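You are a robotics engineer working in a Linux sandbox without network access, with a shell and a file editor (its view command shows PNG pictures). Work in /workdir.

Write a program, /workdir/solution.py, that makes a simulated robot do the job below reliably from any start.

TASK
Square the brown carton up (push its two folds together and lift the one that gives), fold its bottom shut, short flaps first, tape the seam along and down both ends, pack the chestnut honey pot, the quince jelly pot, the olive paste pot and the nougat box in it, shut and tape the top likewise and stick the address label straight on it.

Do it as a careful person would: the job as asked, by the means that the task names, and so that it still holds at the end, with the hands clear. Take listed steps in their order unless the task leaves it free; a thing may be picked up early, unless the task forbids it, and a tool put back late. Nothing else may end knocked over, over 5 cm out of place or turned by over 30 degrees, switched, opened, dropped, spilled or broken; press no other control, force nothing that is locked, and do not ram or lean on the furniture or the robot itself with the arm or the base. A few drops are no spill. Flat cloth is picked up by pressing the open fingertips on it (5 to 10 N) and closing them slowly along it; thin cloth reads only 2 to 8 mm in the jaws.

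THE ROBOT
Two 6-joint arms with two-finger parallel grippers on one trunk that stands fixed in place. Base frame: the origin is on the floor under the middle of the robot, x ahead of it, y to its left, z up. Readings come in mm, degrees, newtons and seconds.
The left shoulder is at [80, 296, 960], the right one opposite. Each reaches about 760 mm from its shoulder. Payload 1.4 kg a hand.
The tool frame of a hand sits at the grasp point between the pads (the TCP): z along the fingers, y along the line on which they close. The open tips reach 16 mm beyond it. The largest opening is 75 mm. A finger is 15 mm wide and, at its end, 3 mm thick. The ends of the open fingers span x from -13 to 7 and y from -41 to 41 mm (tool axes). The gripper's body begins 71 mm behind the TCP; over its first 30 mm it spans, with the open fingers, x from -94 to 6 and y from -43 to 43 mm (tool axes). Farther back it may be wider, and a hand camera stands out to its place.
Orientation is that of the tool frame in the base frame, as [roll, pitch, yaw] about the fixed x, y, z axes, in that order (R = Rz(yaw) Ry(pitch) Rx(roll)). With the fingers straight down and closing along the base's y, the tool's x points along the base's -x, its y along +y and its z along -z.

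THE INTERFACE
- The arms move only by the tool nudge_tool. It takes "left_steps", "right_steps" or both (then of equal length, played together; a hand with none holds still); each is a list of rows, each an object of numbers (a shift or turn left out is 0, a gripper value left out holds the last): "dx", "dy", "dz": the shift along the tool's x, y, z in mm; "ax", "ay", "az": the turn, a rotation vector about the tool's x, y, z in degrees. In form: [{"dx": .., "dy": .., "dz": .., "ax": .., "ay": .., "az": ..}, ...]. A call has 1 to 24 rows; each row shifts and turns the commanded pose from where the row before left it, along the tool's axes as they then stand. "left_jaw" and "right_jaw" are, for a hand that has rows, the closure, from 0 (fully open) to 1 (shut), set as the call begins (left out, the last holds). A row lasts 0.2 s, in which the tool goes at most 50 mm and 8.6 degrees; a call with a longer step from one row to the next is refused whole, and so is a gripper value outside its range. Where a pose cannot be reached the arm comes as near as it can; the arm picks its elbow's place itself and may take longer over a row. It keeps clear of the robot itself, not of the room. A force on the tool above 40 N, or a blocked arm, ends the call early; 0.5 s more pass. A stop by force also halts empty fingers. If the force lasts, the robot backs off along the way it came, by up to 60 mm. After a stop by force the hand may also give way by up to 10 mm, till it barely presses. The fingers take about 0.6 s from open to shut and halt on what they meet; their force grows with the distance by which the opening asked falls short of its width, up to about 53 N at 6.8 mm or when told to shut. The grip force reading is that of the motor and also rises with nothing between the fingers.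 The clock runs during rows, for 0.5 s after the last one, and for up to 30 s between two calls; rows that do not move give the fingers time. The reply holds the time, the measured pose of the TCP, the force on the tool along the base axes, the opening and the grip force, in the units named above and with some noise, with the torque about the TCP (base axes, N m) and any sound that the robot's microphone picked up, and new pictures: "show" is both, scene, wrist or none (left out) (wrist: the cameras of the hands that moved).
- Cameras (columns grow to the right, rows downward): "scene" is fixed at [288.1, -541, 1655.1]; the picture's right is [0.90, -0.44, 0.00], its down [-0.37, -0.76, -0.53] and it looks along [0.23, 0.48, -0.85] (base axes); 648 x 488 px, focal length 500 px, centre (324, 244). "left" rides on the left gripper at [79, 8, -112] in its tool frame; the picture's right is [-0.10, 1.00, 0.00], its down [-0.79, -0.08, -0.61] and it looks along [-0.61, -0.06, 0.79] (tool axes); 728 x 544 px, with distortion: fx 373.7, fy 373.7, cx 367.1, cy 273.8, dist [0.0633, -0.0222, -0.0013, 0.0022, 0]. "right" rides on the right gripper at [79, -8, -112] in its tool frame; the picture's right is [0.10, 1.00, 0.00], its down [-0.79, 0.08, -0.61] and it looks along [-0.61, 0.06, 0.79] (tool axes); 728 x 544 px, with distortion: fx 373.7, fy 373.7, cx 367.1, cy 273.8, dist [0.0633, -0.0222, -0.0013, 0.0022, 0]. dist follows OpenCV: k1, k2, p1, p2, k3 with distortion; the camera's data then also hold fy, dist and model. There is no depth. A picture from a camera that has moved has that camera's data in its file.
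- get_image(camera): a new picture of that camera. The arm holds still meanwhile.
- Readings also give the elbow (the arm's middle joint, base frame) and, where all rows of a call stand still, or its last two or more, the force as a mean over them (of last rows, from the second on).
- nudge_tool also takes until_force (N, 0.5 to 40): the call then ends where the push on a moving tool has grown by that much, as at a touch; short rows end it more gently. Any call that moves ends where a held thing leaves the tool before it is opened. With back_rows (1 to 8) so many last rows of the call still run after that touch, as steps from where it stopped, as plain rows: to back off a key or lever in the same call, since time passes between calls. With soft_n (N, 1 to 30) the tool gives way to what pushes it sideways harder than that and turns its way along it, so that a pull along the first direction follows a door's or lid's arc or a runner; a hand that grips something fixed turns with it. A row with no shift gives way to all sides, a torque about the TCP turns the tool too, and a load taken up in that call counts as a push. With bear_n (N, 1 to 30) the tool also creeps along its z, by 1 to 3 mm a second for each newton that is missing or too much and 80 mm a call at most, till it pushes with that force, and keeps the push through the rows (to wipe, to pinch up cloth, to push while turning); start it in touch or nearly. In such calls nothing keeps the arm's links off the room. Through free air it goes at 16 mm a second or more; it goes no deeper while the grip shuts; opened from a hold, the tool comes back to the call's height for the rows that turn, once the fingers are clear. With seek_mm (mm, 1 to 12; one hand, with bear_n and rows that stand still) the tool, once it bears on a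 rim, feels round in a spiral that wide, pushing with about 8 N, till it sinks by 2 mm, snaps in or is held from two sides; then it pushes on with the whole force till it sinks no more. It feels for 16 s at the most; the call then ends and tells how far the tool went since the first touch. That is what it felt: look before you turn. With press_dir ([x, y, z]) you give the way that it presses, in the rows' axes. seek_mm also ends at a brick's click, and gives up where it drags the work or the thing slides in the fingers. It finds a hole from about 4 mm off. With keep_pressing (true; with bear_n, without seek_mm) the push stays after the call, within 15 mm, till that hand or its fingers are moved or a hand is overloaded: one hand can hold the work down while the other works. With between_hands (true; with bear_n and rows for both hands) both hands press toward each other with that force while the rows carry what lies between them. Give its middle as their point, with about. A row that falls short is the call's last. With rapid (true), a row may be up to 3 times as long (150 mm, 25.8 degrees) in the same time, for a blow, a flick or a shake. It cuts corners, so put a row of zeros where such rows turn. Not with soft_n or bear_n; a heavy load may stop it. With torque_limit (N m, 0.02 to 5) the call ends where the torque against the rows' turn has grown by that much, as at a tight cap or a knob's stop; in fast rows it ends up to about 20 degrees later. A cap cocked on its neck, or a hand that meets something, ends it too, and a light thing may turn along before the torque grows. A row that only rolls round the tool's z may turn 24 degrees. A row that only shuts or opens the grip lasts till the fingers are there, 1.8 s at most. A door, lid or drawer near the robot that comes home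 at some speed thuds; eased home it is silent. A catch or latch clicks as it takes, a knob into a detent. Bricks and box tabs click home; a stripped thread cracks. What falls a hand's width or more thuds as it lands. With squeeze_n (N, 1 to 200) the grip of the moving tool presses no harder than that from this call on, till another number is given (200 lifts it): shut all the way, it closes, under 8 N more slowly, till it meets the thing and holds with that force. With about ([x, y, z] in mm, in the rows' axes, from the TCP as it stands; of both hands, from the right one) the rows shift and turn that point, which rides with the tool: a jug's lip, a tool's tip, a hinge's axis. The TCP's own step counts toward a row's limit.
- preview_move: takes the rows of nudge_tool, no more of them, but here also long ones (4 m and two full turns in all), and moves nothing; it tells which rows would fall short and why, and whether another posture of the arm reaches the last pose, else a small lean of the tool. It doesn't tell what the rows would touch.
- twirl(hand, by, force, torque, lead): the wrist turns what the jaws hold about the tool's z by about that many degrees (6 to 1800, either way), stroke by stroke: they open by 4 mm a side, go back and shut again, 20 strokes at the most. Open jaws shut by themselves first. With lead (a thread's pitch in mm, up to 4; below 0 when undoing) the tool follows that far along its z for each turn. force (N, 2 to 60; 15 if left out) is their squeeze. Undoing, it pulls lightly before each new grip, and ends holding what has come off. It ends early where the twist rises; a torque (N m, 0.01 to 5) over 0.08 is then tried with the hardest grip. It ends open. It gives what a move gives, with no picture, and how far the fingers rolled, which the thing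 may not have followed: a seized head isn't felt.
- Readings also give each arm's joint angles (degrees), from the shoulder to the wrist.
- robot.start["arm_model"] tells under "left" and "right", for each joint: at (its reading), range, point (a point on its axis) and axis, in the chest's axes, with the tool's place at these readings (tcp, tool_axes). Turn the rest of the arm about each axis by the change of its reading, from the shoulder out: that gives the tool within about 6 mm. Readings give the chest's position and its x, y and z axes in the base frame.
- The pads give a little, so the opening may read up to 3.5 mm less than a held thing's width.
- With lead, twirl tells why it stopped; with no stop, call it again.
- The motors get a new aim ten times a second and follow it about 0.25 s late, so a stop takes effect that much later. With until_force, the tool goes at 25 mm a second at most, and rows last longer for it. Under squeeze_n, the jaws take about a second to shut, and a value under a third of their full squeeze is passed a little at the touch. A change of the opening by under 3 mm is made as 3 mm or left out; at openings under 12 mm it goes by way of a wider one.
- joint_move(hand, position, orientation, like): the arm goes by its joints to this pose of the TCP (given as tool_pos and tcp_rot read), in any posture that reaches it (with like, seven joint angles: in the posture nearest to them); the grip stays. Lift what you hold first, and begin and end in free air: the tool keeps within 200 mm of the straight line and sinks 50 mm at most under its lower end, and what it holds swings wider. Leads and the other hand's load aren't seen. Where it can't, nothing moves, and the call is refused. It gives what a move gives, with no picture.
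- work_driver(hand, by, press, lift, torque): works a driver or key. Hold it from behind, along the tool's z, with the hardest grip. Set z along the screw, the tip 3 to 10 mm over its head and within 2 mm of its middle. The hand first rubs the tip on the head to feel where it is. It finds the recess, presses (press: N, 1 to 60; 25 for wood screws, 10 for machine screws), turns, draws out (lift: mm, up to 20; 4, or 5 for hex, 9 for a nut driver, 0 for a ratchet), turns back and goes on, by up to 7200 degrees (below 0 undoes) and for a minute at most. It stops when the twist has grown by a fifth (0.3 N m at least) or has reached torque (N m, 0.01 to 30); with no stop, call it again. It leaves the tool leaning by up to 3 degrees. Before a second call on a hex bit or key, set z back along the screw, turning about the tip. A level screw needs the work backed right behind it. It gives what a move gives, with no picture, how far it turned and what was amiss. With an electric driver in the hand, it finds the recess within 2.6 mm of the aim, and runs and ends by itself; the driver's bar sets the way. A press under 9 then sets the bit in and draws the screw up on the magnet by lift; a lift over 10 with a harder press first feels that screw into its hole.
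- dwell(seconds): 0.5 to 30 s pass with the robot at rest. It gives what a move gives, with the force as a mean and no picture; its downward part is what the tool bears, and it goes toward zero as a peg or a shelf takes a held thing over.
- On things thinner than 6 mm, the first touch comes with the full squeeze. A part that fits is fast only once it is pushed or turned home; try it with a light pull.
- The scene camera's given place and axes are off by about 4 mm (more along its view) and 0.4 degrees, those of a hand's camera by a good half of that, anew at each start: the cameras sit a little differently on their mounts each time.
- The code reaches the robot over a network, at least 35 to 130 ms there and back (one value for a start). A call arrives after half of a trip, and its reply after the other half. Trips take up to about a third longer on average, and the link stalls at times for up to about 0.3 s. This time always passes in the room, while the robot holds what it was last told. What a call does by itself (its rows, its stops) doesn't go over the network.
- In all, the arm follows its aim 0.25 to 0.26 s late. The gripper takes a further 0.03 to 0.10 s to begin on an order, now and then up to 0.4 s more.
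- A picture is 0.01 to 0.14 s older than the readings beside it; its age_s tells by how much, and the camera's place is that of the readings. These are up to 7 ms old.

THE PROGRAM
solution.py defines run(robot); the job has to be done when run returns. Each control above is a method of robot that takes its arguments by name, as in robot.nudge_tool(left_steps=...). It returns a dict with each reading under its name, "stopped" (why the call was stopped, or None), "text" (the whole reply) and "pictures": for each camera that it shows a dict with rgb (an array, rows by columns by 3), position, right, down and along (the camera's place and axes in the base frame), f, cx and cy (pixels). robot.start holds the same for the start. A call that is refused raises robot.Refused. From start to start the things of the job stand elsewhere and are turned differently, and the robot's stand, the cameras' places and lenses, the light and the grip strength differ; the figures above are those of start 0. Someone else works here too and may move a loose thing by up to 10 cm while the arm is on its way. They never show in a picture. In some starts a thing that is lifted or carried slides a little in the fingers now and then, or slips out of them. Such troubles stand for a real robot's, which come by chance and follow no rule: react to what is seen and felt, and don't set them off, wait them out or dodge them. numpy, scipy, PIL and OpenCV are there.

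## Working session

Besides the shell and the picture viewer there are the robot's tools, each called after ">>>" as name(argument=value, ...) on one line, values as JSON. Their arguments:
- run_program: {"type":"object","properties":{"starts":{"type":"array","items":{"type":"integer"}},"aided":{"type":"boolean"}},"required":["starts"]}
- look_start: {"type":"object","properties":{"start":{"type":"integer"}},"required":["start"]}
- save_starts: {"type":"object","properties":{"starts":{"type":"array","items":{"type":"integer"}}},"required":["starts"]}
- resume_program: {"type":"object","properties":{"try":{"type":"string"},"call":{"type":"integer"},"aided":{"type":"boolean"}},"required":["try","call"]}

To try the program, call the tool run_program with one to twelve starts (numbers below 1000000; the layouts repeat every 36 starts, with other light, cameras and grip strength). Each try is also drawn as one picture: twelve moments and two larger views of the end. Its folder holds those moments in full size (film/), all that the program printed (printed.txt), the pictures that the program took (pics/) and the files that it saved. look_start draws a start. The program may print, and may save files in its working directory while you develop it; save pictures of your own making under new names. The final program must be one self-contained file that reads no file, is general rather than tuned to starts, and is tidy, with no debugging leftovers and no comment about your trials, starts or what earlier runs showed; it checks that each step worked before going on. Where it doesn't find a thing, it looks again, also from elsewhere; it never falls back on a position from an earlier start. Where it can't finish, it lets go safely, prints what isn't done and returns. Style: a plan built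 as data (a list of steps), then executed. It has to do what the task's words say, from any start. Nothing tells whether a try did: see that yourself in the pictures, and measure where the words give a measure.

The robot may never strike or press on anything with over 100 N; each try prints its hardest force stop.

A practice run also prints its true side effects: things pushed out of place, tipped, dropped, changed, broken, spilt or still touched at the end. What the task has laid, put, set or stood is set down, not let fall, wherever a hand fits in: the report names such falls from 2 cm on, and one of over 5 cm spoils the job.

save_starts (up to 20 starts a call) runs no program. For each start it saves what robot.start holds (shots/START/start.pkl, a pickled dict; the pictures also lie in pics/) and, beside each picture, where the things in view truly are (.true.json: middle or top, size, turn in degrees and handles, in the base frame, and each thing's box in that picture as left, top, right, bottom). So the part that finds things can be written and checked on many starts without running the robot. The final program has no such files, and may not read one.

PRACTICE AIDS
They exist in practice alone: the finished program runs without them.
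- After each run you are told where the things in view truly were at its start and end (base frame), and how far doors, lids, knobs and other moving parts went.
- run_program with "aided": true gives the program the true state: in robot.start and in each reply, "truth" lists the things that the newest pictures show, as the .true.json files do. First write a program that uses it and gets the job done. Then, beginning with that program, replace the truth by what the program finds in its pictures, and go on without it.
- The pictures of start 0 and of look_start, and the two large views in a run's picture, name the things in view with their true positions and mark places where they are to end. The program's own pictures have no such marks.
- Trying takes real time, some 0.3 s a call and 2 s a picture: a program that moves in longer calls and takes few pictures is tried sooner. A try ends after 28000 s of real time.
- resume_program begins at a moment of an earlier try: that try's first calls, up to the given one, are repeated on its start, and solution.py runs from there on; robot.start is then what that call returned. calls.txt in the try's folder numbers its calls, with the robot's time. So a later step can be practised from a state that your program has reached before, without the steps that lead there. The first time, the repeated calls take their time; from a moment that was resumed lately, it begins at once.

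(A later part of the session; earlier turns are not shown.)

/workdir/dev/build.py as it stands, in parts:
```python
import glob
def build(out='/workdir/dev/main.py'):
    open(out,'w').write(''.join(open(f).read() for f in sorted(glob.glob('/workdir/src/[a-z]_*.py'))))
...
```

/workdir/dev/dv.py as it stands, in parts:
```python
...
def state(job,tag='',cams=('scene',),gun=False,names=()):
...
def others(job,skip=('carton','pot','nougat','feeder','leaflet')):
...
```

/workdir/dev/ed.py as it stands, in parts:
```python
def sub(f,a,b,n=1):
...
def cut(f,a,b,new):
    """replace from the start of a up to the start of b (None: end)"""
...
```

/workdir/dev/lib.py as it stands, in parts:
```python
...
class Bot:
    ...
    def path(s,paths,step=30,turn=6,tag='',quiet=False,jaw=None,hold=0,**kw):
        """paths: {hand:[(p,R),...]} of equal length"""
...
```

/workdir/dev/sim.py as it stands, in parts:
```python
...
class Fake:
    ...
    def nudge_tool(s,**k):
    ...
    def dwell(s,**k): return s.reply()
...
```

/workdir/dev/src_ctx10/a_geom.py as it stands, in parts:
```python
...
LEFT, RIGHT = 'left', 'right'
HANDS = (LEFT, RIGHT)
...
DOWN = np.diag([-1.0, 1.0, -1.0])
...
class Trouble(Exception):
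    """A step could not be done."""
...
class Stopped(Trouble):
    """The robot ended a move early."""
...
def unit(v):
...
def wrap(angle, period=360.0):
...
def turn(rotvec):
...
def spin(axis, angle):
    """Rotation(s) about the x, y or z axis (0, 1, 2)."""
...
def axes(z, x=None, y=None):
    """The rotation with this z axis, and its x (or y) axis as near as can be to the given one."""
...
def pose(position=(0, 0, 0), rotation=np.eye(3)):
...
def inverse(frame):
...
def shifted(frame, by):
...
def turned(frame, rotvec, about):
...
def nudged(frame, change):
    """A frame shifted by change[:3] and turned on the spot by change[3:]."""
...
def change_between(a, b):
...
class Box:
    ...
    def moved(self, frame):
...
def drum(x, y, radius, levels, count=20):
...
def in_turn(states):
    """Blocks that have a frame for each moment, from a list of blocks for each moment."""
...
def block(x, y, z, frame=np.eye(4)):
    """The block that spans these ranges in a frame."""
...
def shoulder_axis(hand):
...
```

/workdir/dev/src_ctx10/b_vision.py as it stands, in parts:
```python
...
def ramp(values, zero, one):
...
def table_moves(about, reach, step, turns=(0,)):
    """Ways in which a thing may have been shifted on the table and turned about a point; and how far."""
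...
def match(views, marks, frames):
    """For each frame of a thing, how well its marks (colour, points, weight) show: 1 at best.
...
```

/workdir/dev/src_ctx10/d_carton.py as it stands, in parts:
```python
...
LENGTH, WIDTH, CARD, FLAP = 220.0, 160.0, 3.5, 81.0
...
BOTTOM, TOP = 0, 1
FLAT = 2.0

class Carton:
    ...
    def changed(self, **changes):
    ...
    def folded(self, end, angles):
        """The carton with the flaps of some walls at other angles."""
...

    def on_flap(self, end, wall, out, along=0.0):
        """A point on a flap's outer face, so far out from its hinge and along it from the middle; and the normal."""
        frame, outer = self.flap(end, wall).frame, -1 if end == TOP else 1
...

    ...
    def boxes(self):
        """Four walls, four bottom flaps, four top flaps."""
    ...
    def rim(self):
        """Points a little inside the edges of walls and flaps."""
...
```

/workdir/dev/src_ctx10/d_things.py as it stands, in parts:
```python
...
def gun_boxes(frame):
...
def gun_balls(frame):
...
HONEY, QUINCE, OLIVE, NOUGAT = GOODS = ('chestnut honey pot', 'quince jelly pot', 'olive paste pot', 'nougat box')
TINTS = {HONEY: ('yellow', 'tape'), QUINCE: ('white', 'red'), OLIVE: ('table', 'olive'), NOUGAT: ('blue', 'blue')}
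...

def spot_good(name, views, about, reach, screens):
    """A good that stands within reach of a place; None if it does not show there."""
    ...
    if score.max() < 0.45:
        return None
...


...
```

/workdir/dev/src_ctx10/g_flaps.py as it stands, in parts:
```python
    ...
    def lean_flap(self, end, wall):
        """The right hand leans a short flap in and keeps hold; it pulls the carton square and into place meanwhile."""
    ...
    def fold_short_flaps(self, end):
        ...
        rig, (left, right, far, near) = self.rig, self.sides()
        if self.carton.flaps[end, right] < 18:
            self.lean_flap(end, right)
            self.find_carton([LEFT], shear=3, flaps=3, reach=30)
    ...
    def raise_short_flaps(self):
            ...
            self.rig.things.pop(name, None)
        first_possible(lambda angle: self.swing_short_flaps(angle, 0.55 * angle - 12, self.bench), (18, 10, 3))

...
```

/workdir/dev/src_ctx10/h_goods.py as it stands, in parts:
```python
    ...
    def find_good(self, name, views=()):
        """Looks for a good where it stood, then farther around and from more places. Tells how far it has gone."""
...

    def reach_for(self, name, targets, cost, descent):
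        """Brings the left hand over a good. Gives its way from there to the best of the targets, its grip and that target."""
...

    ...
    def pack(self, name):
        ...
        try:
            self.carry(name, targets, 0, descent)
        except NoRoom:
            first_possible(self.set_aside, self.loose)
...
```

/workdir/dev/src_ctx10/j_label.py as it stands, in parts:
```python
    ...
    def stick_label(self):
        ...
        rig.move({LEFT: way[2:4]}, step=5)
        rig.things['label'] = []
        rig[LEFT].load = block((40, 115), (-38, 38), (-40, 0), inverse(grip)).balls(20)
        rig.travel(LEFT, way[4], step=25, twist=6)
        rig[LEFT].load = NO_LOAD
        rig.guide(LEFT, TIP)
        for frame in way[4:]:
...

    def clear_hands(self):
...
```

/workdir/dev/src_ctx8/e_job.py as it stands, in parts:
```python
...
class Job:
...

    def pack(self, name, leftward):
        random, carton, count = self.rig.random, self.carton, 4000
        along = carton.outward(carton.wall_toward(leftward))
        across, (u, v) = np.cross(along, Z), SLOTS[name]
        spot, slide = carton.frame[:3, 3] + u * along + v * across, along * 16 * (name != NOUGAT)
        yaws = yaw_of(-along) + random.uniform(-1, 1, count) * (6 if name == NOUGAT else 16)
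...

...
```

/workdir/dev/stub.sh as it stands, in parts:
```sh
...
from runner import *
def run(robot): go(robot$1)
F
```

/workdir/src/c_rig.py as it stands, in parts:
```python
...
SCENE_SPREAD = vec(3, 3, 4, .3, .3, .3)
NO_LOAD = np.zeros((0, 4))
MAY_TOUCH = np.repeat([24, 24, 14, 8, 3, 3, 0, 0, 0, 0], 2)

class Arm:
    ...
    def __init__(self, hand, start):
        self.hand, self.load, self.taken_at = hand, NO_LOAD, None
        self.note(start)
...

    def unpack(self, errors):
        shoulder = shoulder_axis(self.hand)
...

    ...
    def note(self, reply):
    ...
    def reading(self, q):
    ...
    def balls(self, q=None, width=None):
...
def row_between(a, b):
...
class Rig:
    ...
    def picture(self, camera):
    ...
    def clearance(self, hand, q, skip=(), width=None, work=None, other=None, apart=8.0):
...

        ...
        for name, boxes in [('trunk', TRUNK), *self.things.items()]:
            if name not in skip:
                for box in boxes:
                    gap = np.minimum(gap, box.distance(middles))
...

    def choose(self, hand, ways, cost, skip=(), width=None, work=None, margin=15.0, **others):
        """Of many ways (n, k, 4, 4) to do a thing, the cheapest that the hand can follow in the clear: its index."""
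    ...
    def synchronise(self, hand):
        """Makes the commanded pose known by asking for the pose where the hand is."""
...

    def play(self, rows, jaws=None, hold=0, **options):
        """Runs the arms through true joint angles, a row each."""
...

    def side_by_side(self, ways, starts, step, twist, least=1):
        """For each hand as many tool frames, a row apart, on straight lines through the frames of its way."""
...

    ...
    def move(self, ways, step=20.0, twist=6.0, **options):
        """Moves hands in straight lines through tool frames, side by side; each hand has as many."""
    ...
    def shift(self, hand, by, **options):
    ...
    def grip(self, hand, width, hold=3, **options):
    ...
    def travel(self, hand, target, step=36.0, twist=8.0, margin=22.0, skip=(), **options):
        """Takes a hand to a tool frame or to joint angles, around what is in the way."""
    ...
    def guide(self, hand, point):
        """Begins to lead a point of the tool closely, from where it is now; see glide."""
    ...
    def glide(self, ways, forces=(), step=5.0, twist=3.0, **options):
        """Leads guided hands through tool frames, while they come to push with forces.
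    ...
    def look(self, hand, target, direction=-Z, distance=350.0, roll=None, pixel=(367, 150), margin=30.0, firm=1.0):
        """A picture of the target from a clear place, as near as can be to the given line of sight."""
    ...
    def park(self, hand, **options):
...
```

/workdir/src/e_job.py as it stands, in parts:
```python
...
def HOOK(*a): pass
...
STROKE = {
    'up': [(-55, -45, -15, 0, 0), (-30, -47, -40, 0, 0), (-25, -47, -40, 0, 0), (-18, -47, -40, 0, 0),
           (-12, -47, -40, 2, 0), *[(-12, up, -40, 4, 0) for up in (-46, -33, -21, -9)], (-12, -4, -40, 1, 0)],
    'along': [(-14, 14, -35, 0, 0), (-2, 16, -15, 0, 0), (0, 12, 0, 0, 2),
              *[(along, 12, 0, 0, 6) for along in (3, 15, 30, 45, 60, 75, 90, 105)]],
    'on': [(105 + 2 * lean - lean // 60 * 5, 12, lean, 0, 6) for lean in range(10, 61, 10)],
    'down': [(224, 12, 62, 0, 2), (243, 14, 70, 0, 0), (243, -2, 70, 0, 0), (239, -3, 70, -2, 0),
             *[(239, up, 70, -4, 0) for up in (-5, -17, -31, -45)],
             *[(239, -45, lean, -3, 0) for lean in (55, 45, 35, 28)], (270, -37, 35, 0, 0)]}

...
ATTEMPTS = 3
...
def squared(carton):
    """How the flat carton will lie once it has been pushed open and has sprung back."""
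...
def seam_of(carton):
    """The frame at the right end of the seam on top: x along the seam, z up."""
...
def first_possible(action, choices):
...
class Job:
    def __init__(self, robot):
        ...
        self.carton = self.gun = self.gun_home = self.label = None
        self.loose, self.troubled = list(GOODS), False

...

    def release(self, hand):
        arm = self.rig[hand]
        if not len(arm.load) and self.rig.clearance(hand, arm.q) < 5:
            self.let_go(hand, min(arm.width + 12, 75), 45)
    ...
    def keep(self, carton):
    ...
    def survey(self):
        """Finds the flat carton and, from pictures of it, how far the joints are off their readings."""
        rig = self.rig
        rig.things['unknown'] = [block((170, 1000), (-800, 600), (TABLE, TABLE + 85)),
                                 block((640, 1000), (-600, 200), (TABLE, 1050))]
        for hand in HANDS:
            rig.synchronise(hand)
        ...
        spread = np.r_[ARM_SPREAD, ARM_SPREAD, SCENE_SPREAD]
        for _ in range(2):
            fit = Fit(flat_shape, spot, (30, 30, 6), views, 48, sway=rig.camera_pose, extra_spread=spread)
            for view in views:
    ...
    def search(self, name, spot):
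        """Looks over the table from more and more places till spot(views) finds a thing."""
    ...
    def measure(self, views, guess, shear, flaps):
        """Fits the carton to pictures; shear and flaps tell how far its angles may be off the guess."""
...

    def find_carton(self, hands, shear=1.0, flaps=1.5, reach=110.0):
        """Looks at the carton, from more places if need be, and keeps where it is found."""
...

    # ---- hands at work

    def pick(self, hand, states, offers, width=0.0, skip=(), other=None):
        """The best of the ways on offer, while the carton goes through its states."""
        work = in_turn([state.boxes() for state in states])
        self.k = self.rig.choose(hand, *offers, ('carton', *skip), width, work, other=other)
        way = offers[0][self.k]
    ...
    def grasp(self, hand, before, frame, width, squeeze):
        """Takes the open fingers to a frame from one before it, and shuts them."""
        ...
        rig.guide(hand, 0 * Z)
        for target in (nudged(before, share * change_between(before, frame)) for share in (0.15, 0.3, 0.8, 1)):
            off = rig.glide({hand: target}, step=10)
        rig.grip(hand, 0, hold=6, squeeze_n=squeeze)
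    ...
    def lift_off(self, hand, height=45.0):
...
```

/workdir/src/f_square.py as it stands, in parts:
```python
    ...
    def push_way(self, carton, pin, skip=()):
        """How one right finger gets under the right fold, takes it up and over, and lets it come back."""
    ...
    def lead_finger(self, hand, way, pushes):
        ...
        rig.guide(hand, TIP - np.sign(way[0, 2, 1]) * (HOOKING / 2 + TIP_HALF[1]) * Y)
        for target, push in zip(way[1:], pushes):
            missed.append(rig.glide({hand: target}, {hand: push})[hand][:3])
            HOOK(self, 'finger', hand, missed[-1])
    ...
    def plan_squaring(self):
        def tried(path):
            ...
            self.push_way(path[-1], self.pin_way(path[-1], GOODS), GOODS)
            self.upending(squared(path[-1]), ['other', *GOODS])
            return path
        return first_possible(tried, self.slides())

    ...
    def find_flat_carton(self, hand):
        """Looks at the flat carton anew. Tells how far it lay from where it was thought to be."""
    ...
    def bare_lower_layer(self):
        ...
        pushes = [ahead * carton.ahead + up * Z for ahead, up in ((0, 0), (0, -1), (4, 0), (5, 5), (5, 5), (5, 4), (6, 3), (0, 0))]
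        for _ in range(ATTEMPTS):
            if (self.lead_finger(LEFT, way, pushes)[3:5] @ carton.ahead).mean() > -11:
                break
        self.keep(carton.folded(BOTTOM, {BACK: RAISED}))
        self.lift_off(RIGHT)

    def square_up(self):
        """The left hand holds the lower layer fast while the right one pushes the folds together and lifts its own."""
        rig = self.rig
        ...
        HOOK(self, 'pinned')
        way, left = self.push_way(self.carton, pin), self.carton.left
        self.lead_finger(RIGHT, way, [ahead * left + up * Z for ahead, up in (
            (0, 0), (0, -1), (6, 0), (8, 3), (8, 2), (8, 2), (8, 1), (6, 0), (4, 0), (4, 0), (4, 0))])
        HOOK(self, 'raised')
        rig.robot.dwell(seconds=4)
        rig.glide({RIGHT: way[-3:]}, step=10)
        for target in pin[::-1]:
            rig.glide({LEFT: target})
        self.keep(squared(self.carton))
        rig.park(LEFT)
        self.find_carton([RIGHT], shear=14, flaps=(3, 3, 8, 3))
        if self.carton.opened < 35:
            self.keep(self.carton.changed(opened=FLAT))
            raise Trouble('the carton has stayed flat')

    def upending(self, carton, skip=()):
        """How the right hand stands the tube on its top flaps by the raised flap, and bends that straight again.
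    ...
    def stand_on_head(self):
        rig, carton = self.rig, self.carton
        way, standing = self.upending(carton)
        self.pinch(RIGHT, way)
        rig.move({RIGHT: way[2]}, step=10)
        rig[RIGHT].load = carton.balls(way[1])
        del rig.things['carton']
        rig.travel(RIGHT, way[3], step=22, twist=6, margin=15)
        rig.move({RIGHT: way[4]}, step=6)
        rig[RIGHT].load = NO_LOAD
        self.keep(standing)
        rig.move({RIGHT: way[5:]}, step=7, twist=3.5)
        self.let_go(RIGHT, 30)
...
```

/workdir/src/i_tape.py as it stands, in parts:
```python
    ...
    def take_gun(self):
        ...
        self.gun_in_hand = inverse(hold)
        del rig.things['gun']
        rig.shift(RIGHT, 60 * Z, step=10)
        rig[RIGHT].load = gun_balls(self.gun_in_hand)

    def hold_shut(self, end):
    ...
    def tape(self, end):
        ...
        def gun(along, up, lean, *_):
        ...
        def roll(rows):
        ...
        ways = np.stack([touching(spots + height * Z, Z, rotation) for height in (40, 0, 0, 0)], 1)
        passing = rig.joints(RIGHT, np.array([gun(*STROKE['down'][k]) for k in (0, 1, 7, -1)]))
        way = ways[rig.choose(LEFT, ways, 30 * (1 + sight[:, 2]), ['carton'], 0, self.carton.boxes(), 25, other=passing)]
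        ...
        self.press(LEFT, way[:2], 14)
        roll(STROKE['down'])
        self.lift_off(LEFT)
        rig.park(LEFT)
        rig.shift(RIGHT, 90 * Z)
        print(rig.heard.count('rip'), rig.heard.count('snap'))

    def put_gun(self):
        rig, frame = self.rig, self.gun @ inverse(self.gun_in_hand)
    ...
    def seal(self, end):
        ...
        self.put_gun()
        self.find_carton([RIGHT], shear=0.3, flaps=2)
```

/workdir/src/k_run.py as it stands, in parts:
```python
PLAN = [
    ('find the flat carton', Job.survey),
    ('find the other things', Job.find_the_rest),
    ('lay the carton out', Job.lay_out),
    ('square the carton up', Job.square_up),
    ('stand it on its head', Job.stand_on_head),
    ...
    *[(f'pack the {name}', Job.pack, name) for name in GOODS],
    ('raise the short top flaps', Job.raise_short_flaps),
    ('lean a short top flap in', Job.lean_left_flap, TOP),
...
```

```bash
cd /workdir; cp -r src dev/src_ctx11; sed -n 80,140p dev/dv.py; grep -A14 ">> 15" runs/083_start13/log.txt | cut -c1-330
```

```text
def sheet(job,views,name,parts=None,scale=.6,cols=3):
    ims=[cv2.resize(draw(v,job.carton.parts() if parts is None else parts,wire=True),(int(728*scale),int(544*scale)),interpolation=cv2.INTER_AREA) for v in views]
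    ims+=[ims[0]*0]*(-len(ims)%min(cols,len(ims))); cv2.imwrite(name,np.vstack([np.hstack(ims[i:i+cols]) for i in range(0,len(ims),cols)]))
def why(rig,hand,ways,cost=0,skip=(),width=None,work=None,margin=0,other=None,apart=0):
    q,room=rig[hand].reach(ways); ok=np.where(room.min(1)>3)[0]; print(' WHY',hand,'reach',len(ok),'of',len(q),'per pt',(room>3).sum(0))
    if not len(ok): k=room.min(1).argmax(); print('  best room',room[k],q[k,room[k].argmin()]); return
    ok=ok[:1200]; g=np.concatenate([rig.clearance(hand,q[p],skip,width,work,other) for p in np.array_split(ok,len(ok)//40+1)]); print('  clear per pt',(g>0).sum(0))
    k=ok[g.min(1).argmax()]; m,r=rig[hand].balls(q[k],width); out=[]
    for n,bs in [('trunk',TRUNK),*rig.things.items(),('work',work or [])]:
        if n in skip: continue
        for i,b in enumerate(bs):
            d=b.distance(m)-r
            if n=='work': d[...,-20:]+=MAY_TOUCH
            j=np.unravel_index(d.argmin(),d.shape); out.append((round(float(d.min())),n,i,'pt',int(j[0]),'ball',int(j[1])))
    o=rig[LEFT if hand==RIGHT else RIGHT].balls(other); d=(norm(m[...,:,None,:]-o[0][...,None,:,:])-o[1]-r[:,None]-8); j=np.unravel_index(d.argmin(),d.shape); out.append((round(float(d.min())),'other',[int(v) for v in j]))
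    print('  gaps',g[g.min(1).argmax()],'z',ways[k,0,:3,2]*100,ways[k,-1,:3,2]*100,sorted(out,key=lambda v:v[0])[:3])
_choose=Rig.choose
def _c(s,*a,**k):
    try: return _choose(s,*a,**k)
    except Trouble:
        if VERBOSE[0]: why(s,*a,**k)
        raise
Rig.choose=_c; VERBOSE=[True]
def gun_truth(job):
    t=[t for n,t in job.rig.robot.truth.items() if 'gun' in n][0]; return flat_pose(*t['centre'][:2],t['yaw'],749)@pose((141,-50.5,0))
def tq(job,h): return np.array(job.rig.reply.get(h+'_ft_torque',[0,0,0]))*10
def others(job,skip=('carton','pot','nougat','feeder','leaflet')):
    for n,t in job.rig.robot.fresh.items():
        if not any(k in n for k in skip): print('   ',{k:v for k,v in t.items() if k not in('box',)})
def snap(job,name,target,direction,dist=260,hand=LEFT,**k):
    v=job.rig.look(hand,target,direction,dist,**k)
    if v is not None: cv2.imwrite(name,v.rgb[:,:,::-1])
    else: print('no view',name)
    return v
LOG=[]
_play=Rig.play
def _p(s,rows,*a,**k):
    r=_play(s,rows,*a,**k)
    if 0: LOG.append(dict(hand=h,aim=s[h].aim,read=s[h].read,force=s[h].force,torque=np.array(s.reply.get(h+'_ft_torque',[0,0,0])),tag=TAG[0]))
    return r
Rig.play=_p; TAG=['']
def tube(job,tag=''):
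    rb=job.rig.robot; job.rig.picture('scene'); T=rb.fresh
    ax=[t['axis'] for n,t in T.items() if n.endswith('wall')]
    print(tag,f'#{rb.n}','axis',ax[:1],{n.split()[2][0]:[int(v) for v in t['centre']] for n,t in T.items() if n.endswith('wall')},[int(v) for v in T.get('brown carton',{}).get('centre',[])])
def truth_goods(job):
    for n in GOODS:
        t=job.rig.robot.truth[n]; job.rig.things[n]=[good_at(n,t['centre'][0]-4,t['centre'][1]-2,t['yaw'])]
def goods(job,tag='',cams=('scene',)):
    T={}
    for c in cams: job.rig.picture(c); T.update(job.rig.robot.fresh)
    print(tag,*[f"{n[:3]}{[int(v) for v in t['centre']]} t{t['tilt']}" for n,t in T.items() if n in GOODS or n=='brown carton'])
def pack_views(job,views,name,**more):
    out=[dict(camera=v.camera,frame=v.frame,focal=v.focal,centre=v.centre,q=v.q,read=v.read,cast=job.rig.casts[v.camera],rgb=cv2.imencode('.jpg',v.rgb[:,:,::-1],[cv2.IMWRITE_JPEG_QUALITY,97,cv2.IMWRITE_JPEG_SAMPLING_FACTOR,cv2.IMWRITE_JPEG_SAMPLING_FACTOR_444])[1],hidden=cv2.imencode('.png',v.hidden)[1]) for v in views if v is not None]
    pickle.dump(dict(views=out,truth=job.rig.robot.truth,**more),open(name,'wb'))
def load_views(name):
    o=pickle.load(open(name,'rb')); vs=[]
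    for d in o['views']:
        F=d['frame']; v=View(d['camera'],dict(rgb=cv2.imdecode(d['rgb'],1)[:,:,::-1],f=d['focal'][0],fy=d['focal'][1],cx=d['centre'][0],cy=d['centre'][1],position=F[:3,3],right=F[:3,0],down=F[:3,1],along=F[:3,2]),d['cast'])
        v.hidden=cv2.imdecode(d['hidden'],0); v.q=d['q']; v.read=d['read']; vs.append(v)
    o['views']=vs; return o
>> 15 pack the nougat box 1229s
 WHY left reach 0 of 4000 per pt [   0 2038 4000 2878 2596 2754 2765]
  best room [ 0.3 15.8 31.4  9.4  0.6  8.   8.9] [ 2.6 72.1 27.  82.3 75.9 88. ]
 WHY left reach 0 of 4000 per pt [   0 2053 1755 1836 1876 1879]
  best room [ 0.6 14.9 22.5 26.9 26.9 26.9] [ 1.3 72.7 27.3 81.9 71.4 86.6]
RETRY the left hand has no room at [563. 191. 846.]
 WHY left reach 0 of 4000 per pt [   0 2063 4000 2792 2494 2662 2677]
  best room [ 0.3 15.8 31.7  9.4  0.6  8.   8.9] [ 2.6 72.1 26.9 82.4 76.1 88.1]
 WHY left reach 0 of 4000 per pt [   0 2089 1851 1928 1978 1989]
  best room [ 0.6 14.9 10.  10.  13.7 14.6] [ 1.3 72.7 27.3 81.9 71.5 86.6]
RETRY the left hand has no room at [563. 191. 846.]
 WHY left reach 0 of 4000 per pt [   0 2065 4000 2838 2560 2715 2732]
  best room [ 0.3 15.8 31.2  9.2  0.3  7.7  8.6] [ 50.8  62.6  48.3  83.2  92.1 -12.2]
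 WHY left reach 0 of 4000 per pt [   0 2027 1792 1873 1922 1927]
  best room [ 0.6 14.9 31.9 37.5 37.4 37.4] [ 1.3 72.7 27.3 81.9 71.4 86.6]
```

```bash
cd /workdir; sed -n 1,135p src/a_geom.py | grep -v '^$'; grep -n "^def \|^class \|    def " src/a_geom.py | sed -n 20,60p | tr '\n' ';'; sed -n '/^class Fit/,$p' src/b_vision.py; grep -n "^def \|    def " src/b_vision.py | tr '\n' ';'
```

```text
"""Square up, shut, tape, pack and label a carton with two arms. Lengths in mm, angles in degrees."""
from contextlib import contextmanager, suppress
import cv2
import numpy as np
from scipy.ndimage import map_coordinates
from scipy.optimize import least_squares
from scipy.spatial.transform import Rotation
LEFT, RIGHT = 'left', 'right'
HANDS = (LEFT, RIGHT)
SIDE = {LEFT: -1.0, RIGHT: 1.0}
X, Y, Z = np.eye(3)
DOWN = np.diag([-1.0, 1.0, -1.0])
TABLE = 720.0
class Trouble(Exception):
    """A step could not be done."""
class NoRoom(Trouble):
    """No way was found to do a thing; nothing has moved yet."""
class Stopped(Trouble):
    """The robot ended a move early."""
# ---------------------------------------------------------------- geometry
def vec(*values):
    return np.array(values, float)
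def norm(v):
    return np.linalg.norm(v, axis=-1)
def unit(v):
    return np.asarray(v, float) / norm(v)[..., None]
def sin(angle):
    return np.sin(np.radians(angle))
def cos(angle):
    return np.cos(np.radians(angle))
def atan2(y, x):
    return np.degrees(np.arctan2(y, x))
def wrap(angle, period=360.0):
    return (angle + period / 2) % period - period / 2
def turn(rotvec):
    return Rotation.from_rotvec(np.array(rotvec, float), degrees=True).as_matrix()
def turn_of(matrix):
    return Rotation.from_matrix(matrix).as_rotvec(degrees=True)
def spin(axis, angle):
    """Rotation(s) about the x, y or z axis (0, 1, 2)."""
    i, j = (axis + 1) % 3, (axis + 2) % 3
    matrix = np.zeros(np.shape(angle) + (3, 3))
    matrix[..., axis, axis] = 1
    matrix[..., i, i] = matrix[..., j, j] = cos(angle)
    matrix[..., j, i] = sin(angle)
    matrix[..., i, j] = -sin(angle)
    return matrix
def axes(z, x=None, y=None):
    """The rotation with this z axis, and its x (or y) axis as near as can be to the given one."""
    z = unit(z)
    y = unit(np.cross(z, x)) if y is None else unit(np.cross(z, np.cross(y, z)))
    return np.stack([np.cross(y, z), y, z], -1)
def pose(position=(0, 0, 0), rotation=np.eye(3)):
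    position = np.asarray(position, float)
    matrix = np.zeros(np.broadcast_shapes(position.shape[:-1], rotation.shape[:-2]) + (4, 4))
    matrix[..., :3, :3], matrix[..., :3, 3], matrix[..., 3, 3] = rotation, position, 1
    return matrix
def inverse(frame):
    return np.linalg.inv(frame)
def place(frame, points):
    """Points of a frame in the coordinates that the frame is given in."""
    return np.asarray(points, float) @ frame[:3, :3].T + frame[:3, 3]
def shifted(frame, by):
    return pose(by) @ frame
def turned(frame, rotvec, about):
    return pose(about) @ pose(rotation=turn(rotvec)) @ pose(-np.asarray(about, float)) @ frame
def flat_pose(x, y, yaw, z=TABLE):
    return pose((x, y, z), spin(2, yaw))
def yaw_of(direction):
    return atan2(direction[1], direction[0])
def nudged(frame, change):
    """A frame shifted by change[:3] and turned on the spot by change[3:]."""
    return pose(frame[:3, 3] + change[:3], turn(change[3:]) @ frame[:3, :3])
def change_between(a, b):
    return np.r_[b[:3, 3] - a[:3, 3], turn_of(b[:3, :3] @ a[:3, :3].T)]
def between(a, b, step=12.0, twist=4.0):
    """Poses along the straight way from a (left out) to b."""
    change = change_between(a, b)
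    count = max(1, int(np.ceil(max(norm(change[:3]) / step, norm(change[3:]) / twist) - 1e-6)))
    return [nudged(a, change * k / count) for k in range(1, count + 1)]
CORNERS = np.array([[a, b, c] for a in (-1, 1) for b in (-1, 1) for c in (-1, 1)], float)
EDGES = np.array([(i, j) for i in range(8) for j in range(i) if i ^ j in (1, 2, 4)])
110:def flat_pose(x, y, yaw, z=TABLE):;114:def yaw_of(direction):;118:def nudged(frame, change):;123:def change_between(a, b):;127:def between(a, b, step=12.0, twist=4.0):;138:class Box:;141:    def __init__(self, frame, size):;144:    def moved(self, frame):;147:    def corners(self):;150:    def balls(self, radius):;157:    def distance(self, points):;161:    def beyond(self, local):;165:def drum(x, y, radius, levels, count=20):;170:def apart(a, b, ways=drum(0, 0, 1, [0], 120).T):;175:class Drum(Box):;178:    def corners(self):;181:    def beyond(self, local):;185:class Balls:;188:    def __init__(self, middles, radii):;191:    def distance(self, points):;196:def in_turn(states):;201:def block(x, y, z, frame=np.eye(4)):;217:def shoulder_axis(hand):;221:def chain(hand, q):;236:def forward(hand, q):;240:def solve(hand, frame):;262:def sag(q):;272:def rates(hand, q, point):;278:def by_tip(point, rotation, tip=TIP):;283:def touching(point, normal, rotation, width=0.0):;289:def finger_balls(width):;296:def body_balls(hand):;303:def arm_balls(hand, q, on_tool):;class Fit:
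    """Fits the outlines of a model to pictures.

    shape(values) gives {colour: convex parts}; screens, in the same form, are where outlines can't be told.
    Each camera may also lie a little off its frame. With sway, the cameras' frames depend on further
    unknowns: sway(view, extra) gives the frame.
    """

    def __init__(self, shape, guess, spread, views, reach=24, screens=(), sway=None, extra_spread=(), gap=12):
        self.shape, self.views, self.gap = shape, views, gap
        self.sway = sway or (lambda view, extra: view.frame)
        self.own, self.shared = len(guess), len(guess) + len(extra_spread)
        slack = [vec(.8, .8, .8, .12, .12, .12) if sway else vec(2.5, 2.5, 2.5, .5, .5, .5) for _ in views]
        self.prior = np.r_[guess, np.zeros(len(extra_spread) + 6 * len(views))]
        self.spread = np.concatenate([spread, extra_spread] + slack)
        self.all = self.prior.copy()
        self.hidden = [{colour: view.hidden | view.outline(parts, grow=2) for colour, parts in dict(screens).items()}
                       for view in views]
        for radius in [r for r in (48, 36, 24, 24, 16, 16, 10, 10, 6, 4, 4) if r <= reach]:
            self.improve(radius)
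        self.values, self.extra = self.all[:self.own], self.all[self.own:self.shared]

    def frame(self, index, values=None):
        values = self.all if values is None else values
        return nudged(self.sway(self.views[index], values[self.own:self.shared]), values[self.shared + 6 * index:][:6])

    def improve(self, radius):
        tiny, unit_steps = 1e-3, np.eye(len(self.all))
        shapes = [self.shape(self.all[:self.own] + tiny * step[:self.own]) for step in unit_steps[:self.own]]
        shape, slopes, misses, looked = self.shape(self.all[:self.own]), [], [], 0
        for index, view in enumerate(self.views):
            frame = self.frame(index)
            others = [*range(self.own, self.shared), *range(self.shared + 6 * index, self.shared + 6 * index + 6)]
            frames = [self.frame(index, self.all + tiny * unit_steps[k]) for k in others]
            for colour, parts in shape.items():
                hidden = self.hidden[index].get(colour, view.hidden)
                a, b, share, pixels, normals = rim_samples(view, frame, parts, hidden, self.gap)
                miss, drop = find_steps(view, view.like(colour), hidden, pixels, normals, radius)
                good, looked = drop > 0.3, looked + len(a)

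                def across(model, camera):
                    points = np.vstack(model[colour])
                    moved = view.project(points[a] * (1 - share) + points[b] * share, camera) - pixels
                    return (moved * normals).sum(1)[good] / tiny
                slope = np.zeros((good.sum(), len(self.all)))
                slope[:, :self.own] = np.transpose([across(model, frame) for model in shapes])
                slope[:, others] = np.transpose([across(shape, camera) for camera in frames])
                slopes.append(slope)
                misses.append(miss[good])
        slope, miss, scale = np.vstack(slopes), np.concatenate(misses), max(radius / 4, 0.9)
        change, stiffness = np.zeros(len(self.all)), self.spread ** -2.0
        for soften in (3, 1.5, 1, 1):
            weight = 1 / (1 + ((miss - slope @ change) / (scale * soften)) ** 2) / (2 * scale) ** 2
            system = slope.T @ (slope * weight[:, None]) + np.diag(stiffness)
            change = np.linalg.solve(system, slope.T @ (weight * miss) + stiffness * (self.prior - self.all))
        self.all = self.all + change
        self.matched = int((np.abs(miss - slope @ change) < 2).sum())
        self.quality = self.matched / max(looked, 1)
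        self.system, self.doubt = system, np.sqrt(np.diag(np.linalg.inv(system)))[:self.own]


def table_moves(about, reach, step, turns=(0,)):
    """Ways in which a thing may have been shifted on the table and turned about a point; and how far."""
    steps = np.arange(-int(reach / step), int(reach / step) + 1) * step
    x, y, yaw = np.reshape(np.meshgrid(steps, steps, turns), (3, -1))
    return pose(about + np.c_[x, y, 0 * x], spin(2, yaw)) @ pose(-about), np.hypot(x, y) + 2 * np.abs(yaw)


def match(views, marks, frames):
    """For each frame of a thing, how well its marks (colour, points, weight) show: 1 at best.

    Points may come with normals; they then count only where they face the camera.
    """
    score, turns = np.zeros(len(frames)), np.swapaxes(frames[:, :3, :3], 1, 2)
    for colour, given, weight in marks:
        given = np.asarray(given, float)
        points, shown, seen = given[:, :3] @ turns + frames[:, None, :3, 3], 0.0, 0.0
        for view in views:
            pixels = np.rint(view.project(points)).astype(int)
            column, row = (np.clip(pixels[..., k], 0, size - 1) for k, size in enumerate(view.hidden.shape[::-1]))
            sees = (view.hidden[row, column] == 0) & (column == pixels[..., 0]) & (row == pixels[..., 1])
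            if given.shape[1] > 3:
                sees &= (unit(view.frame[:3, 3] - points) * (given[:, 3:] @ turns)).sum(-1) > 0.3
            shown, seen = shown + (view.like(colour)[row, column] * sees).mean(1), seen + sees.mean(1)
        score += weight * (shown + 0.06) / (seen + 0.15)
    return score
8:def ramp(values, zero, one):;12:def log_colours(rgb):;18:def colour_cast(rgb):;42:def camera_frame(picture):;47:def own_hand_parts(width):;58:    def __init__(self, camera, picture, cast):;72:    def like(self, colour):;77:    def local(self, points, frame=None):;81:    def project(self, points, frame=None):;85:    def ray(self, pixels):;89:    def on_level(self, pixels, z):;93:    def outline(self, parts, frame=None, grow=0):;101:    def hide_balls(self, middles, radii):;106:    def at(self, image, pixels, outside=0.0, order=1):;109:    def sees(self, points):;112:    def sample(self, colour, points):;117:def rim_samples(view, frame, parts, hidden, gap):;141:def find_steps(view, image, hidden, pixels, normals, reach, width=3):;162:    def __init__(self, shape, guess, spread, views, reach=24, screens=(), sway=None, extra_spread=(), gap=12):;176:    def frame(self, index, values=None):;180:    def improve(self, radius):;194:                def across(model, camera):;215:def table_moves(about, reach, step, turns=(0,)):;222:def match(views, marks, frames):;
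```

```bash
cd /workdir; cat dev/ed.py; cat > /tmp/e1.py <<'EOF'
import sys; sys.path.insert(0,'/workdir/dev')
from ed import *
sub('a_geom.py','from contextlib import','import re\nfrom contextlib import')
sub('a_geom.py','''def between(a, b, step=12.0''','''def partway(a, b, share):
    return nudged(a, share * change_between(a, b))


def between(a, b, step=12.0''')
sub('c_rig.py','self.hand, self.load, self.taken_at = hand, NO_LOAD, None','self.hand, self.taken_at = hand, None\n        self.carry()')
sub('c_rig.py','''    def unpack(self, errors):''','''    def carry(self, name=None, load=np.zeros((0, 4))):
        """Notes what rides with the tool, and balls that cover it in the tool's axes."""
        self.carried, self.load = name, load

    def unpack(self, errors):''')
sub('c_rig.py','NO_LOAD = np.zeros((0, 4))\n','')
sub('c_rig.py','            if name not in skip:\n','            if name not in (*skip, self[LEFT].carried, self[RIGHT].carried):\n')
cut('c_rig.py','    def play(self, rows','    def side_by_side','''    def play(self, rows, jaws=(), hold=0, **options):
        """Runs the arms through true joint angles, a row each."""
        for hand, width in dict(jaws).items():
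            options[hand + '_jaw'], self[hand].taken_at = float(np.clip(1 - width / 75, 0, 1)), None
        self.send({hand: [self[hand].reading(q) for q in line] for hand, line in rows.items()}, hold, options)

    def send(self, aims, hold, options):
        """Commands tool frames. It goes on where something that was not gripped has slid out between the fingers."""
        if any(aims.values()):
            aims = self.side_by_side(aims, {hand: self[hand].aim for hand in aims}, 48, 8.5)
        aims = {hand: [self[hand].aim, *frames] for hand, frames in aims.items()}
        aims = {hand: frames + frames[-1:] * hold for hand, frames in aims.items()}
        count = len(next(iter(aims.values()))) - 1
        for first in range(0, count, 24):
            steps = {hand + '_steps': [row_between(a, b) for a, b in zip(frames[first:first + 24], frames[first + 1:])]
                     for hand, frames in aims.items()}
            reply = self.reply = self.robot.nudge_tool(**steps, **options)
            self.heard += re.findall(r'\\w+', ' '.join(re.findall(r'heard:(.*)', reply['text'])))
            for arm in self.arms.values():
                arm.note(reply)
            for hand, frames in aims.items():
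                self[hand].aim = frames[min(first + 24, count)]
            if reply['stopped'] or 'out of reach' in reply['text']:
                for hand in aims:
                    self.synchronise(hand)
                slid = re.search(r'row (\\d+).*left the tool', reply['stopped'] or '')
                if not slid or any(self[hand].taken_at is not None for hand in aims):
                    raise Stopped(reply['stopped'] or 'an arm has fallen short')
                return self.send({hand: frames[first + int(slid[1]):] for hand, frames in aims.items()}, 0, options)

''')
cut('e_job.py','        self.loose, self.troubled = list(GOODS), False','    def release(self','''        self.loose, self.passing, self.troubled = list(GOODS), [], False

    def attempt(self, step, *arguments):
        """Does a step; where it goes wrong, lets go, sees how the carton has been left and begins anew."""
        for count in range(1, ATTEMPTS + 1):
            self.troubled = count > 1
            try:
                if self.troubled and self.carton and max(state.opened for state in [self.carton, *self.passing]) > FLAT:
                    self.find_carton(HANDS, 4, 8, others=map(self.carton.let_go_at, self.passing[::-2]))
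                    self.clear_hands()
                self.passing = []
                return step(self, *arguments)
            except (Trouble, self.rig.robot.Refused) as trouble:
                print('RETRY', trouble)
                self.stand_back()
                if count == ATTEMPTS:
                    raise Trouble(str(trouble)) from trouble

    def stand_back(self):
        """Sets down what the hands carry, lets go and takes them out of the way."""
        for action in (self.put_back, self.release, self.rig.park):
            for hand in (RIGHT, LEFT):
                with suppress(Trouble, self.rig.robot.Refused):
                    action(hand)

    def put_back(self, hand):
        rig, arm = self.rig, self.rig[hand]
        if arm.carried and arm.width > 1.2:
            rig.travel(hand, shifted(arm.taken_at, 70 * Z), step=25, twist=6)
            rig.move({hand: arm.taken_at}, step=6)
        arm.carry()

''')
sub('e_job.py','if not len(arm.load) and self.rig.clearance','if not arm.carried and self.rig.clearance')
cut('e_job.py','    def find_carton(self','    # ---- hands at work','''    def find_carton(self, hands, shear=1.0, flaps=1.5, reach=110.0, others=()):
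        """Looks at the carton, from more places if need be, and keeps it as it is found: as expected, or like others."""
        rig, views, carton = self.rig, [self.rig.picture('scene')], self.carton
        guesses = [carton.changed(opened=carton.opened + k * shear) for k in ((-1, 0, 1) if shear > 4 else (0,))] + [*others]
        for attempt, angle in enumerate((0, 45, -45, 0)):
            for hand in hands:
                sight = unit((carton.frame[:3, 3] - shoulder_axis(hand)) * (1, 1, 0)) @ spin(2, angle)
                views += filter(None, [rig.look(hand, carton.frame[:3, 3], 0.7 * sight - Z, 400 + 40 * attempt, firm=0.5)])
            found = []
            for guess in guesses:
                moves, far = table_moves(guess.frame[:3, 3], reach, 10, range(-20, 21, 5))
                score = match(views, [('card', guess.rim(), 1)], moves) - far / 4000
                found.append(self.measure(views, guess.moved(moves[score.argmax()]), shear, flaps))
            quality, best, self.fit = max(found, key=lambda one: one[0])
            self.views = views
            if quality > 0.7:
                self.passing = []
                return self.keep(best)
        raise Trouble('the carton is not to be seen as it should be')

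''')
sub('e_job.py','''        work = in_turn([state.boxes() for state in states])
''','''        work, self.passing = in_turn([state.boxes() for state in states]), states
''')
sub('e_job.py','''        for target in (nudged(before, share * change_between(before, frame)) for share in (0.15, 0.3, 0.8, 1)):
            off = rig.glide({hand: target}, step=10)''','''        for share in (0.15, 0.3, 0.8, 1):
            off = rig.glide({hand: partway(before, frame, share)}, step=10)''')
sub('d_carton.py','''    def on_flap(self''','''    def let_go_at(self, state):
        """How the carton comes to rest if it is taken to a state and let go there."""
        return state.changed(flaps=self.flaps + KEPT * (state.flaps - self.flaps), lift=0, tipped=90 * round(state.tipped / 90))

    def on_flap(self''')
sub('d_carton.py','FLAT = 2.0','FLAT, KEPT = 2.0, 0.55')
sub('h_goods.py','0.55 * angle - 12','KEPT * angle - 12') if 0 else None
sub('g_flaps.py','0.55 * angle - 12','KEPT * angle - 12')
# squaring
sub('f_square.py','''        for target, push in zip(way[1:], pushes):
''','''        for share in (0.2, 0.6):
            rig.glide({hand: partway(*way[:2], share)})
        for target, push in zip(way[1:], pushes):
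''')
sub('f_square.py','''        for _ in range(ATTEMPTS):
            if (self.lead_finger''','''        for _ in range(2):
            if (self.lead_finger''')
sub('f_square.py','''        self.lift_off(RIGHT)

''','''        self.lift_off(RIGHT)
        rig.park(RIGHT)

''')
sub('f_square.py','''        rig = self.rig
        if self.find_flat_carton(LEFT) > 15''','''        rig = self.rig
        if self.carton.opened > 35:
            return
        if self.find_flat_carton(LEFT) > 15''')
sub('f_square.py','''        way, left = self.push_way(self.carton, pin), self.carton.left
''','''        way, left = self.push_way(self.carton, pin), self.carton.left
        self.passing = [self.carton.changed(opened=angle) for angle in range(10, 70, 7)]
''')
sub('f_square.py','''        rig.robot.dwell(seconds=4)
''','''        self.keep(squared(self.carton))
        rig.robot.dwell(seconds=4)
''')
sub('f_square.py','''        self.keep(squared(self.carton))
        rig.park(LEFT)
        self.find_carton([RIGHT], shear=14, flaps=(3, 3, 8, 3))
        if self.carton.opened < 35:
            self.keep(self.carton.changed(opened=FLAT))
''','''        rig.park(LEFT)
        self.find_carton([RIGHT], 14, (3, 3, 8, 3), others=self.passing[:4:3])
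        if self.carton.opened < 35:
''')
sub('f_square.py','''            self.upending(squared(path[-1]), ['other', *GOODS])
''','''            self.upending(squared(path[-1]), ['other', *GOODS])
            self.passing = []
''')
sub('f_square.py','''        way, standing = self.upending(carton)
''','''        if carton.tipped:
            return
        way, standing = self.upending(carton)
''')
sub('f_square.py','''        rig[RIGHT].load = carton.balls(way[1])
        del rig.things['carton']
''','''        rig[RIGHT].carry('carton', carton.balls(way[1]))
''')
sub('f_square.py','rig[RIGHT].load = NO_LOAD','rig[RIGHT].carry()')
sub('g_flaps.py','''        if self.carton.flaps[end, right] < 18:
            self.lean_flap(end, right)''','''        if self.carton.flaps[end, far] > 22:
            return self.keep(self.carton.folded(end, {left: 86, right: 86}))
        if self.carton.flaps[end, right] < 18:
            self.lean_flap(end, right)''')
# goods
cut('h_goods.py','    def reach_for(self','    def pack(self','''    def carrying(self, name, targets, cost, descent):
        """The left hand's way from over a good to the best of the targets; also its grip, its width and that target."""
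        rig, count, (body,) = self.rig, len(targets), self.rig.things[name]
        sideways = unit(np.cross(body.frame[:3, 3] - shoulder_axis(LEFT), Z))

        def gripped(axis):
            tilt, stretch = rig.random.uniform(-45, 45, count), rig.random.choice([0, 0, 10, 20], count)
            grips = pose((body.half[2] - 14) * Z, spin(2, 90 - 90 * axis) @ DOWN @ spin(1, tilt))
            turns = rig.random.choice([0, 180], count) if name == NOUGAT else rig.random.uniform(0, 360, count)
            starts = body.frame @ pose(rotation=spin(2, turns)) @ grips
            above = pose(starts[:, :3, 3] + 70 * Z, turn(np.outer(stretch, sideways)) @ starts[:, :3, :3])
            lean = np.minimum(-28 - tilt, 0)
            ends = [shifted(targets @ grips, by) @ pose(rotation=spin(1, lean * ramp(by[2], 70, 190))) for by in descent]
            ways = np.stack([above, starts] + ends, 1)
            k = rig.choose(LEFT, ways, cost + 0.1 * np.abs(tilt) + 0.5 * stretch, [name], 2 * body.half[axis] + 6)
            print(name, rig.chosen, tilt[k].round(), stretch[k], axis)
            return ways[k], grips[k], 2 * body.half[axis], targets[k]
        return first_possible(gripped, (1, 0))

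    def reach_for(self, name, *where):
        """Brings the left hand over a good, and fits its way of carrying to where the good is seen from there."""
        rig = self.rig
        for _ in range(4):
            (body,), (way, *rest) = rig.things[name], self.carrying(name, *where)
            rig.travel(LEFT, way[0], jaws={LEFT: 75}, margin=15, hold=2)
            gone = self.find_good(name, [rig.picture(LEFT)])
            print('gone', round(gone))
            if gone < 12:
                change = change_between(body.frame, rig.things[name][0].frame)
                twist = wrap(change[5], 180) * (name == NOUGAT) * Z
                way[:2] = shifted(turned(way[:2], twist, body.frame[:3, 3]), change[:3])
                return way, *rest
        raise Trouble(f'the {name} does not stay where it is seen')

    def carry(self, name, targets, cost, descent):
        """Takes a good and stands it at one of the targets, coming down through the given offsets."""
        rig, (way, grip, width, target) = self.rig, self.reach_for(name, targets, cost, descent)
        (body,) = rig.things[name]
        if abs(self.grasp(LEFT, way[0], way[1], width + 20, 10 if name == NOUGAT else 25) - width + 2) > 4:
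            raise Trouble(f'the {name} is not in the fingers')
        rig[LEFT].carry(name, type(body)(inverse(grip), 2 * body.half).balls(16))
        rig.move({LEFT: way[0]}, step=12)
        rig.travel(LEFT, way[2], step=28, twist=7, margin=18)
        rig.guide(LEFT, 0 * Z)
        for frame in way[2:]:
            off = rig.glide({LEFT: frame}, step=12)
        print('off', off[LEFT], rig[LEFT].force)
        rig[LEFT].carry()
        rig.things[name] = [type(body)(target, 2 * body.half)]
        rig.grip(LEFT, width + 9, hold=4)
        rig.glide({LEFT: way[-3:1:-1]}, step=16)

''')
sub('h_goods.py','''        random, carton, count = self.rig.random, self.carton, 4000
        along = carton''','''        random, carton, count = self.rig.random, self.carton, 4000
        if self.troubled and not self.inside(name):
            self.find_good(name)
        along = carton''')
cut('h_goods.py','''        try:
            self.carry(name, targets, 0, descent)''',None,'''        try:
            if not self.inside(name):
                self.carry(name, targets, 0, descent)
        except NoRoom:
            first_possible(self.set_aside, self.loose)
            self.carry(name, targets, 0, descent)
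        self.loose.remove(name)

    def inside(self, name):
        return (np.abs(inverse(self.carton.frame) @ self.rig.things[name][0].frame)[:2, 3] < (LENGTH / 2, WIDTH / 2)).all()

    def check_goods(self):
        """Looks into the carton for the top of each good."""
        rig, views = self.rig, []
        for hand in HANDS:
            views += filter(None, [rig.look(hand, self.carton.frame[:3, 3], -Z, 330)])
            rig.park(hand)
            scores = {name: top_shows(name, views, rig.things[name][0].frame) for name in GOODS}
            print('inside', np.array(list(scores.values())) * 10)
            if min(scores.values()) > 0.0:
                return
        raise Trouble(f'the {min(scores, key=scores.get)} does not show in the carton')
''')
sub('d_things.py','''def spot_good(name''','''def top_shows(name, views, frame):
    """How well the top of a good shows at about this frame: 1 at best."""
    return match(views, [(TINTS[name][0], drum(0, 0, 14, [33], 8), 1)], table_moves(frame[:3, 3], 25, 5)[0] @ frame).max()


def spot_good(name''')
# tape
sub('i_tape.py','''        del rig.things['gun']
        rig.shift(RIGHT, 60 * Z, step=10)
        rig[RIGHT].load = gun_balls(self.gun_in_hand)
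''','''        rig[RIGHT].carry('gun', gun_balls(self.gun_in_hand))
        rig.shift(RIGHT, 60 * Z, step=10)
''')
sub('i_tape.py','''        rig[RIGHT].load = NO_LOAD
        rig.things['gun'] = gun_boxes(self.gun)
''','''        rig[RIGHT].carry()
''')
sub('e_job.py','''for up in (-5, -17, -31, -45)],
             *[(239, -45, lean, -3, 0) for lean in (55, 45, 35, 28)], (270, -37, 35, 0, 0)]}''','''for up in (-5, -17, -31, -45)]],
    'cut': [(239, -45, lean, -3, 0) for lean in (60, 52, 44, 36, 28, 22)]}''')
sub('i_tape.py',"np.array([gun(*STROKE['down'][k]) for k in (0, 1, 7, -1)])","np.array([gun(*STROKE['down'][k]) for k in (0, 1, -1)] + [gun(270, -37, 35)])")
sub('i_tape.py','''        roll(STROKE['down'])
''','''        roll(STROKE['down'])
        for row in STROKE['cut']:
            roll([row])
            if 'snap' in rig.heard:
                break
        roll([(270, -37, row[2] + 7, 0, 0)])
''')
sub('i_tape.py','''        self.find_carton([RIGHT], shear=0.3, flaps=2)
''','''        self.find_carton([RIGHT], shear=0.3, flaps=2)
        self.check_tape()

    def check_tape(self):
        """Looks at both ends of the seam for the tape that runs over them."""
        rig, seam, scores = self.rig, seam_of(self.carton), []
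        for hand, frame in ((RIGHT, seam), (LEFT, seam @ pose((LENGTH + 2 * CARD) * X, spin(2, 180)))):
            views = [view for view in [rig.look(hand, frame[:3, 3], frame[:3, 0] - Z, 260)] if view]
            HOOK(self, 'taped', views, frame)
            moves = frame @ pose(np.outer(range(-10, 11, 5), Y))
            for points in ([(x, y, 0) for x in range(10, 111, 20) for y in (-8, 8)],
                           [(0, y, z) for z in (-10, -20) for y in (-8, 8)]):
                scores.append(match(views, [('tape', points, 1)], moves).max())
            rig.park(hand)
        print('tape seen', np.array(scores) * 10)
''')
sub('j_label.py','''        rig.things['label'] = []
        rig[LEFT].load = block((40, 115), (-38, 38), (-40, 0), inverse(grip)).balls(20)
        rig.travel(LEFT, way[4], step=25, twist=6)
        rig[LEFT].load = NO_LOAD
''','''        rig[LEFT].carry('label', block((40, 115), (-38, 38), (-40, 0), inverse(grip)).balls(20))
        rig.travel(LEFT, way[4], step=25, twist=6)
        rig[LEFT].carry()
        rig.things['label'] = []
''')
sub('k_run.py',"    ('raise the short top flaps'","    ('see that all goods are in', Job.check_goods),\n    ('raise the short top flaps'")
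open('/workdir/src/k_run.py','a').write('''

def run(robot):
    job = Job(robot)
    for index, (_, step, *arguments) in enumerate(PLAN):
        try:
            job.attempt(step, *arguments)
        except Trouble as trouble:
            print(f'Stopped: {trouble}. Not done:', '; '.join(name for name, *_ in PLAN[index:]))
            return
    print('The carton is packed, taped and labelled.')
''')
EOF
python /tmp/e1.py; python dev/build.py; grep -n NO_LOAD src/*.py; sed -n 20,40p src/b_vision.py; cat dev/simx.py 2>/dev/null
```

```text
def sub(f,a,b,n=1):
    f='/workdir/src/'+f if '/' not in f else f
    s=open(f).read(); assert s.count(a)>=1,(f,a); open(f,'w').write(s.replace(a,b,n))
def cut(f,a,b,new):
    """replace from the start of a up to the start of b (None: end)"""
    f='/workdir/src/'+f if '/' not in f else f
    s=open(f).read(); i=s.index(a); j=len(s) if b is None else s.index(b,i+1); open(f,'w').write(s[:i]+new+s[j:])
    colours = log_colours(rgb)
    green = (colours[..., 0] < -0.05) & (colours[..., 1] < -0.1) & (colours[..., 2] > 3.8)
    if green.mean() < 0.01:
        return vec(0, 0, 4.8)
    return np.median(colours[green], 0) - np.r_[TABLE_TINT, 0]


COLOURS = {
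    'table': lambda r, b, v: ramp(r, -0.04, -0.14) * ramp(b, 0, -0.1) * ramp(b, -0.85, -0.5) * ramp(v, -1.3, -0.9),
    'card': lambda r, b, v: (np.minimum(ramp(r, -0.2, 0.17), ramp(b, -0.1, -0.32)) * ramp(r, 0.5, 0.36)
                             * ramp(b, -0.85, -0.62) * ramp(v, -2.0, -1.3)),
    'red': lambda r, b, v: ramp(r, 0.1, 0.8) * ramp(b, -0.9, -0.55),
    'tape': lambda r, b, v: ramp(b, -0.45, -0.95) * ramp(r, 0.0, 0.25),
    'yellow': lambda r, b, v: ramp(r, -0.1, 0.02) * ramp(r, 0.32, 0.22) * ramp(b, -0.4, -0.52) * ramp(b, -1.0, -0.8),
    'olive': lambda r, b, v: ramp(b, -0.45, -0.75) * ramp(r, 0.1, -0.05),
    'other': lambda r, b, v: np.maximum.reduce([ramp(r, -0.18, 0), ramp(b, -0.4, -0.8), ramp(b, -0.15, 0.2)]),
    'white': lambda r, b, v: ramp(np.hypot(r, b), 0.3, 0.1) * ramp(v, -0.1, 0.4),
    'blue': lambda r, b, v: ramp(b - r, 0.15, 0.6),
    'dark': lambda r, b, v: ramp(np.hypot(r + 0.06, b - 0.05), 0.26, 0.14) * ramp(v, 0.25, -0.1),
}
```

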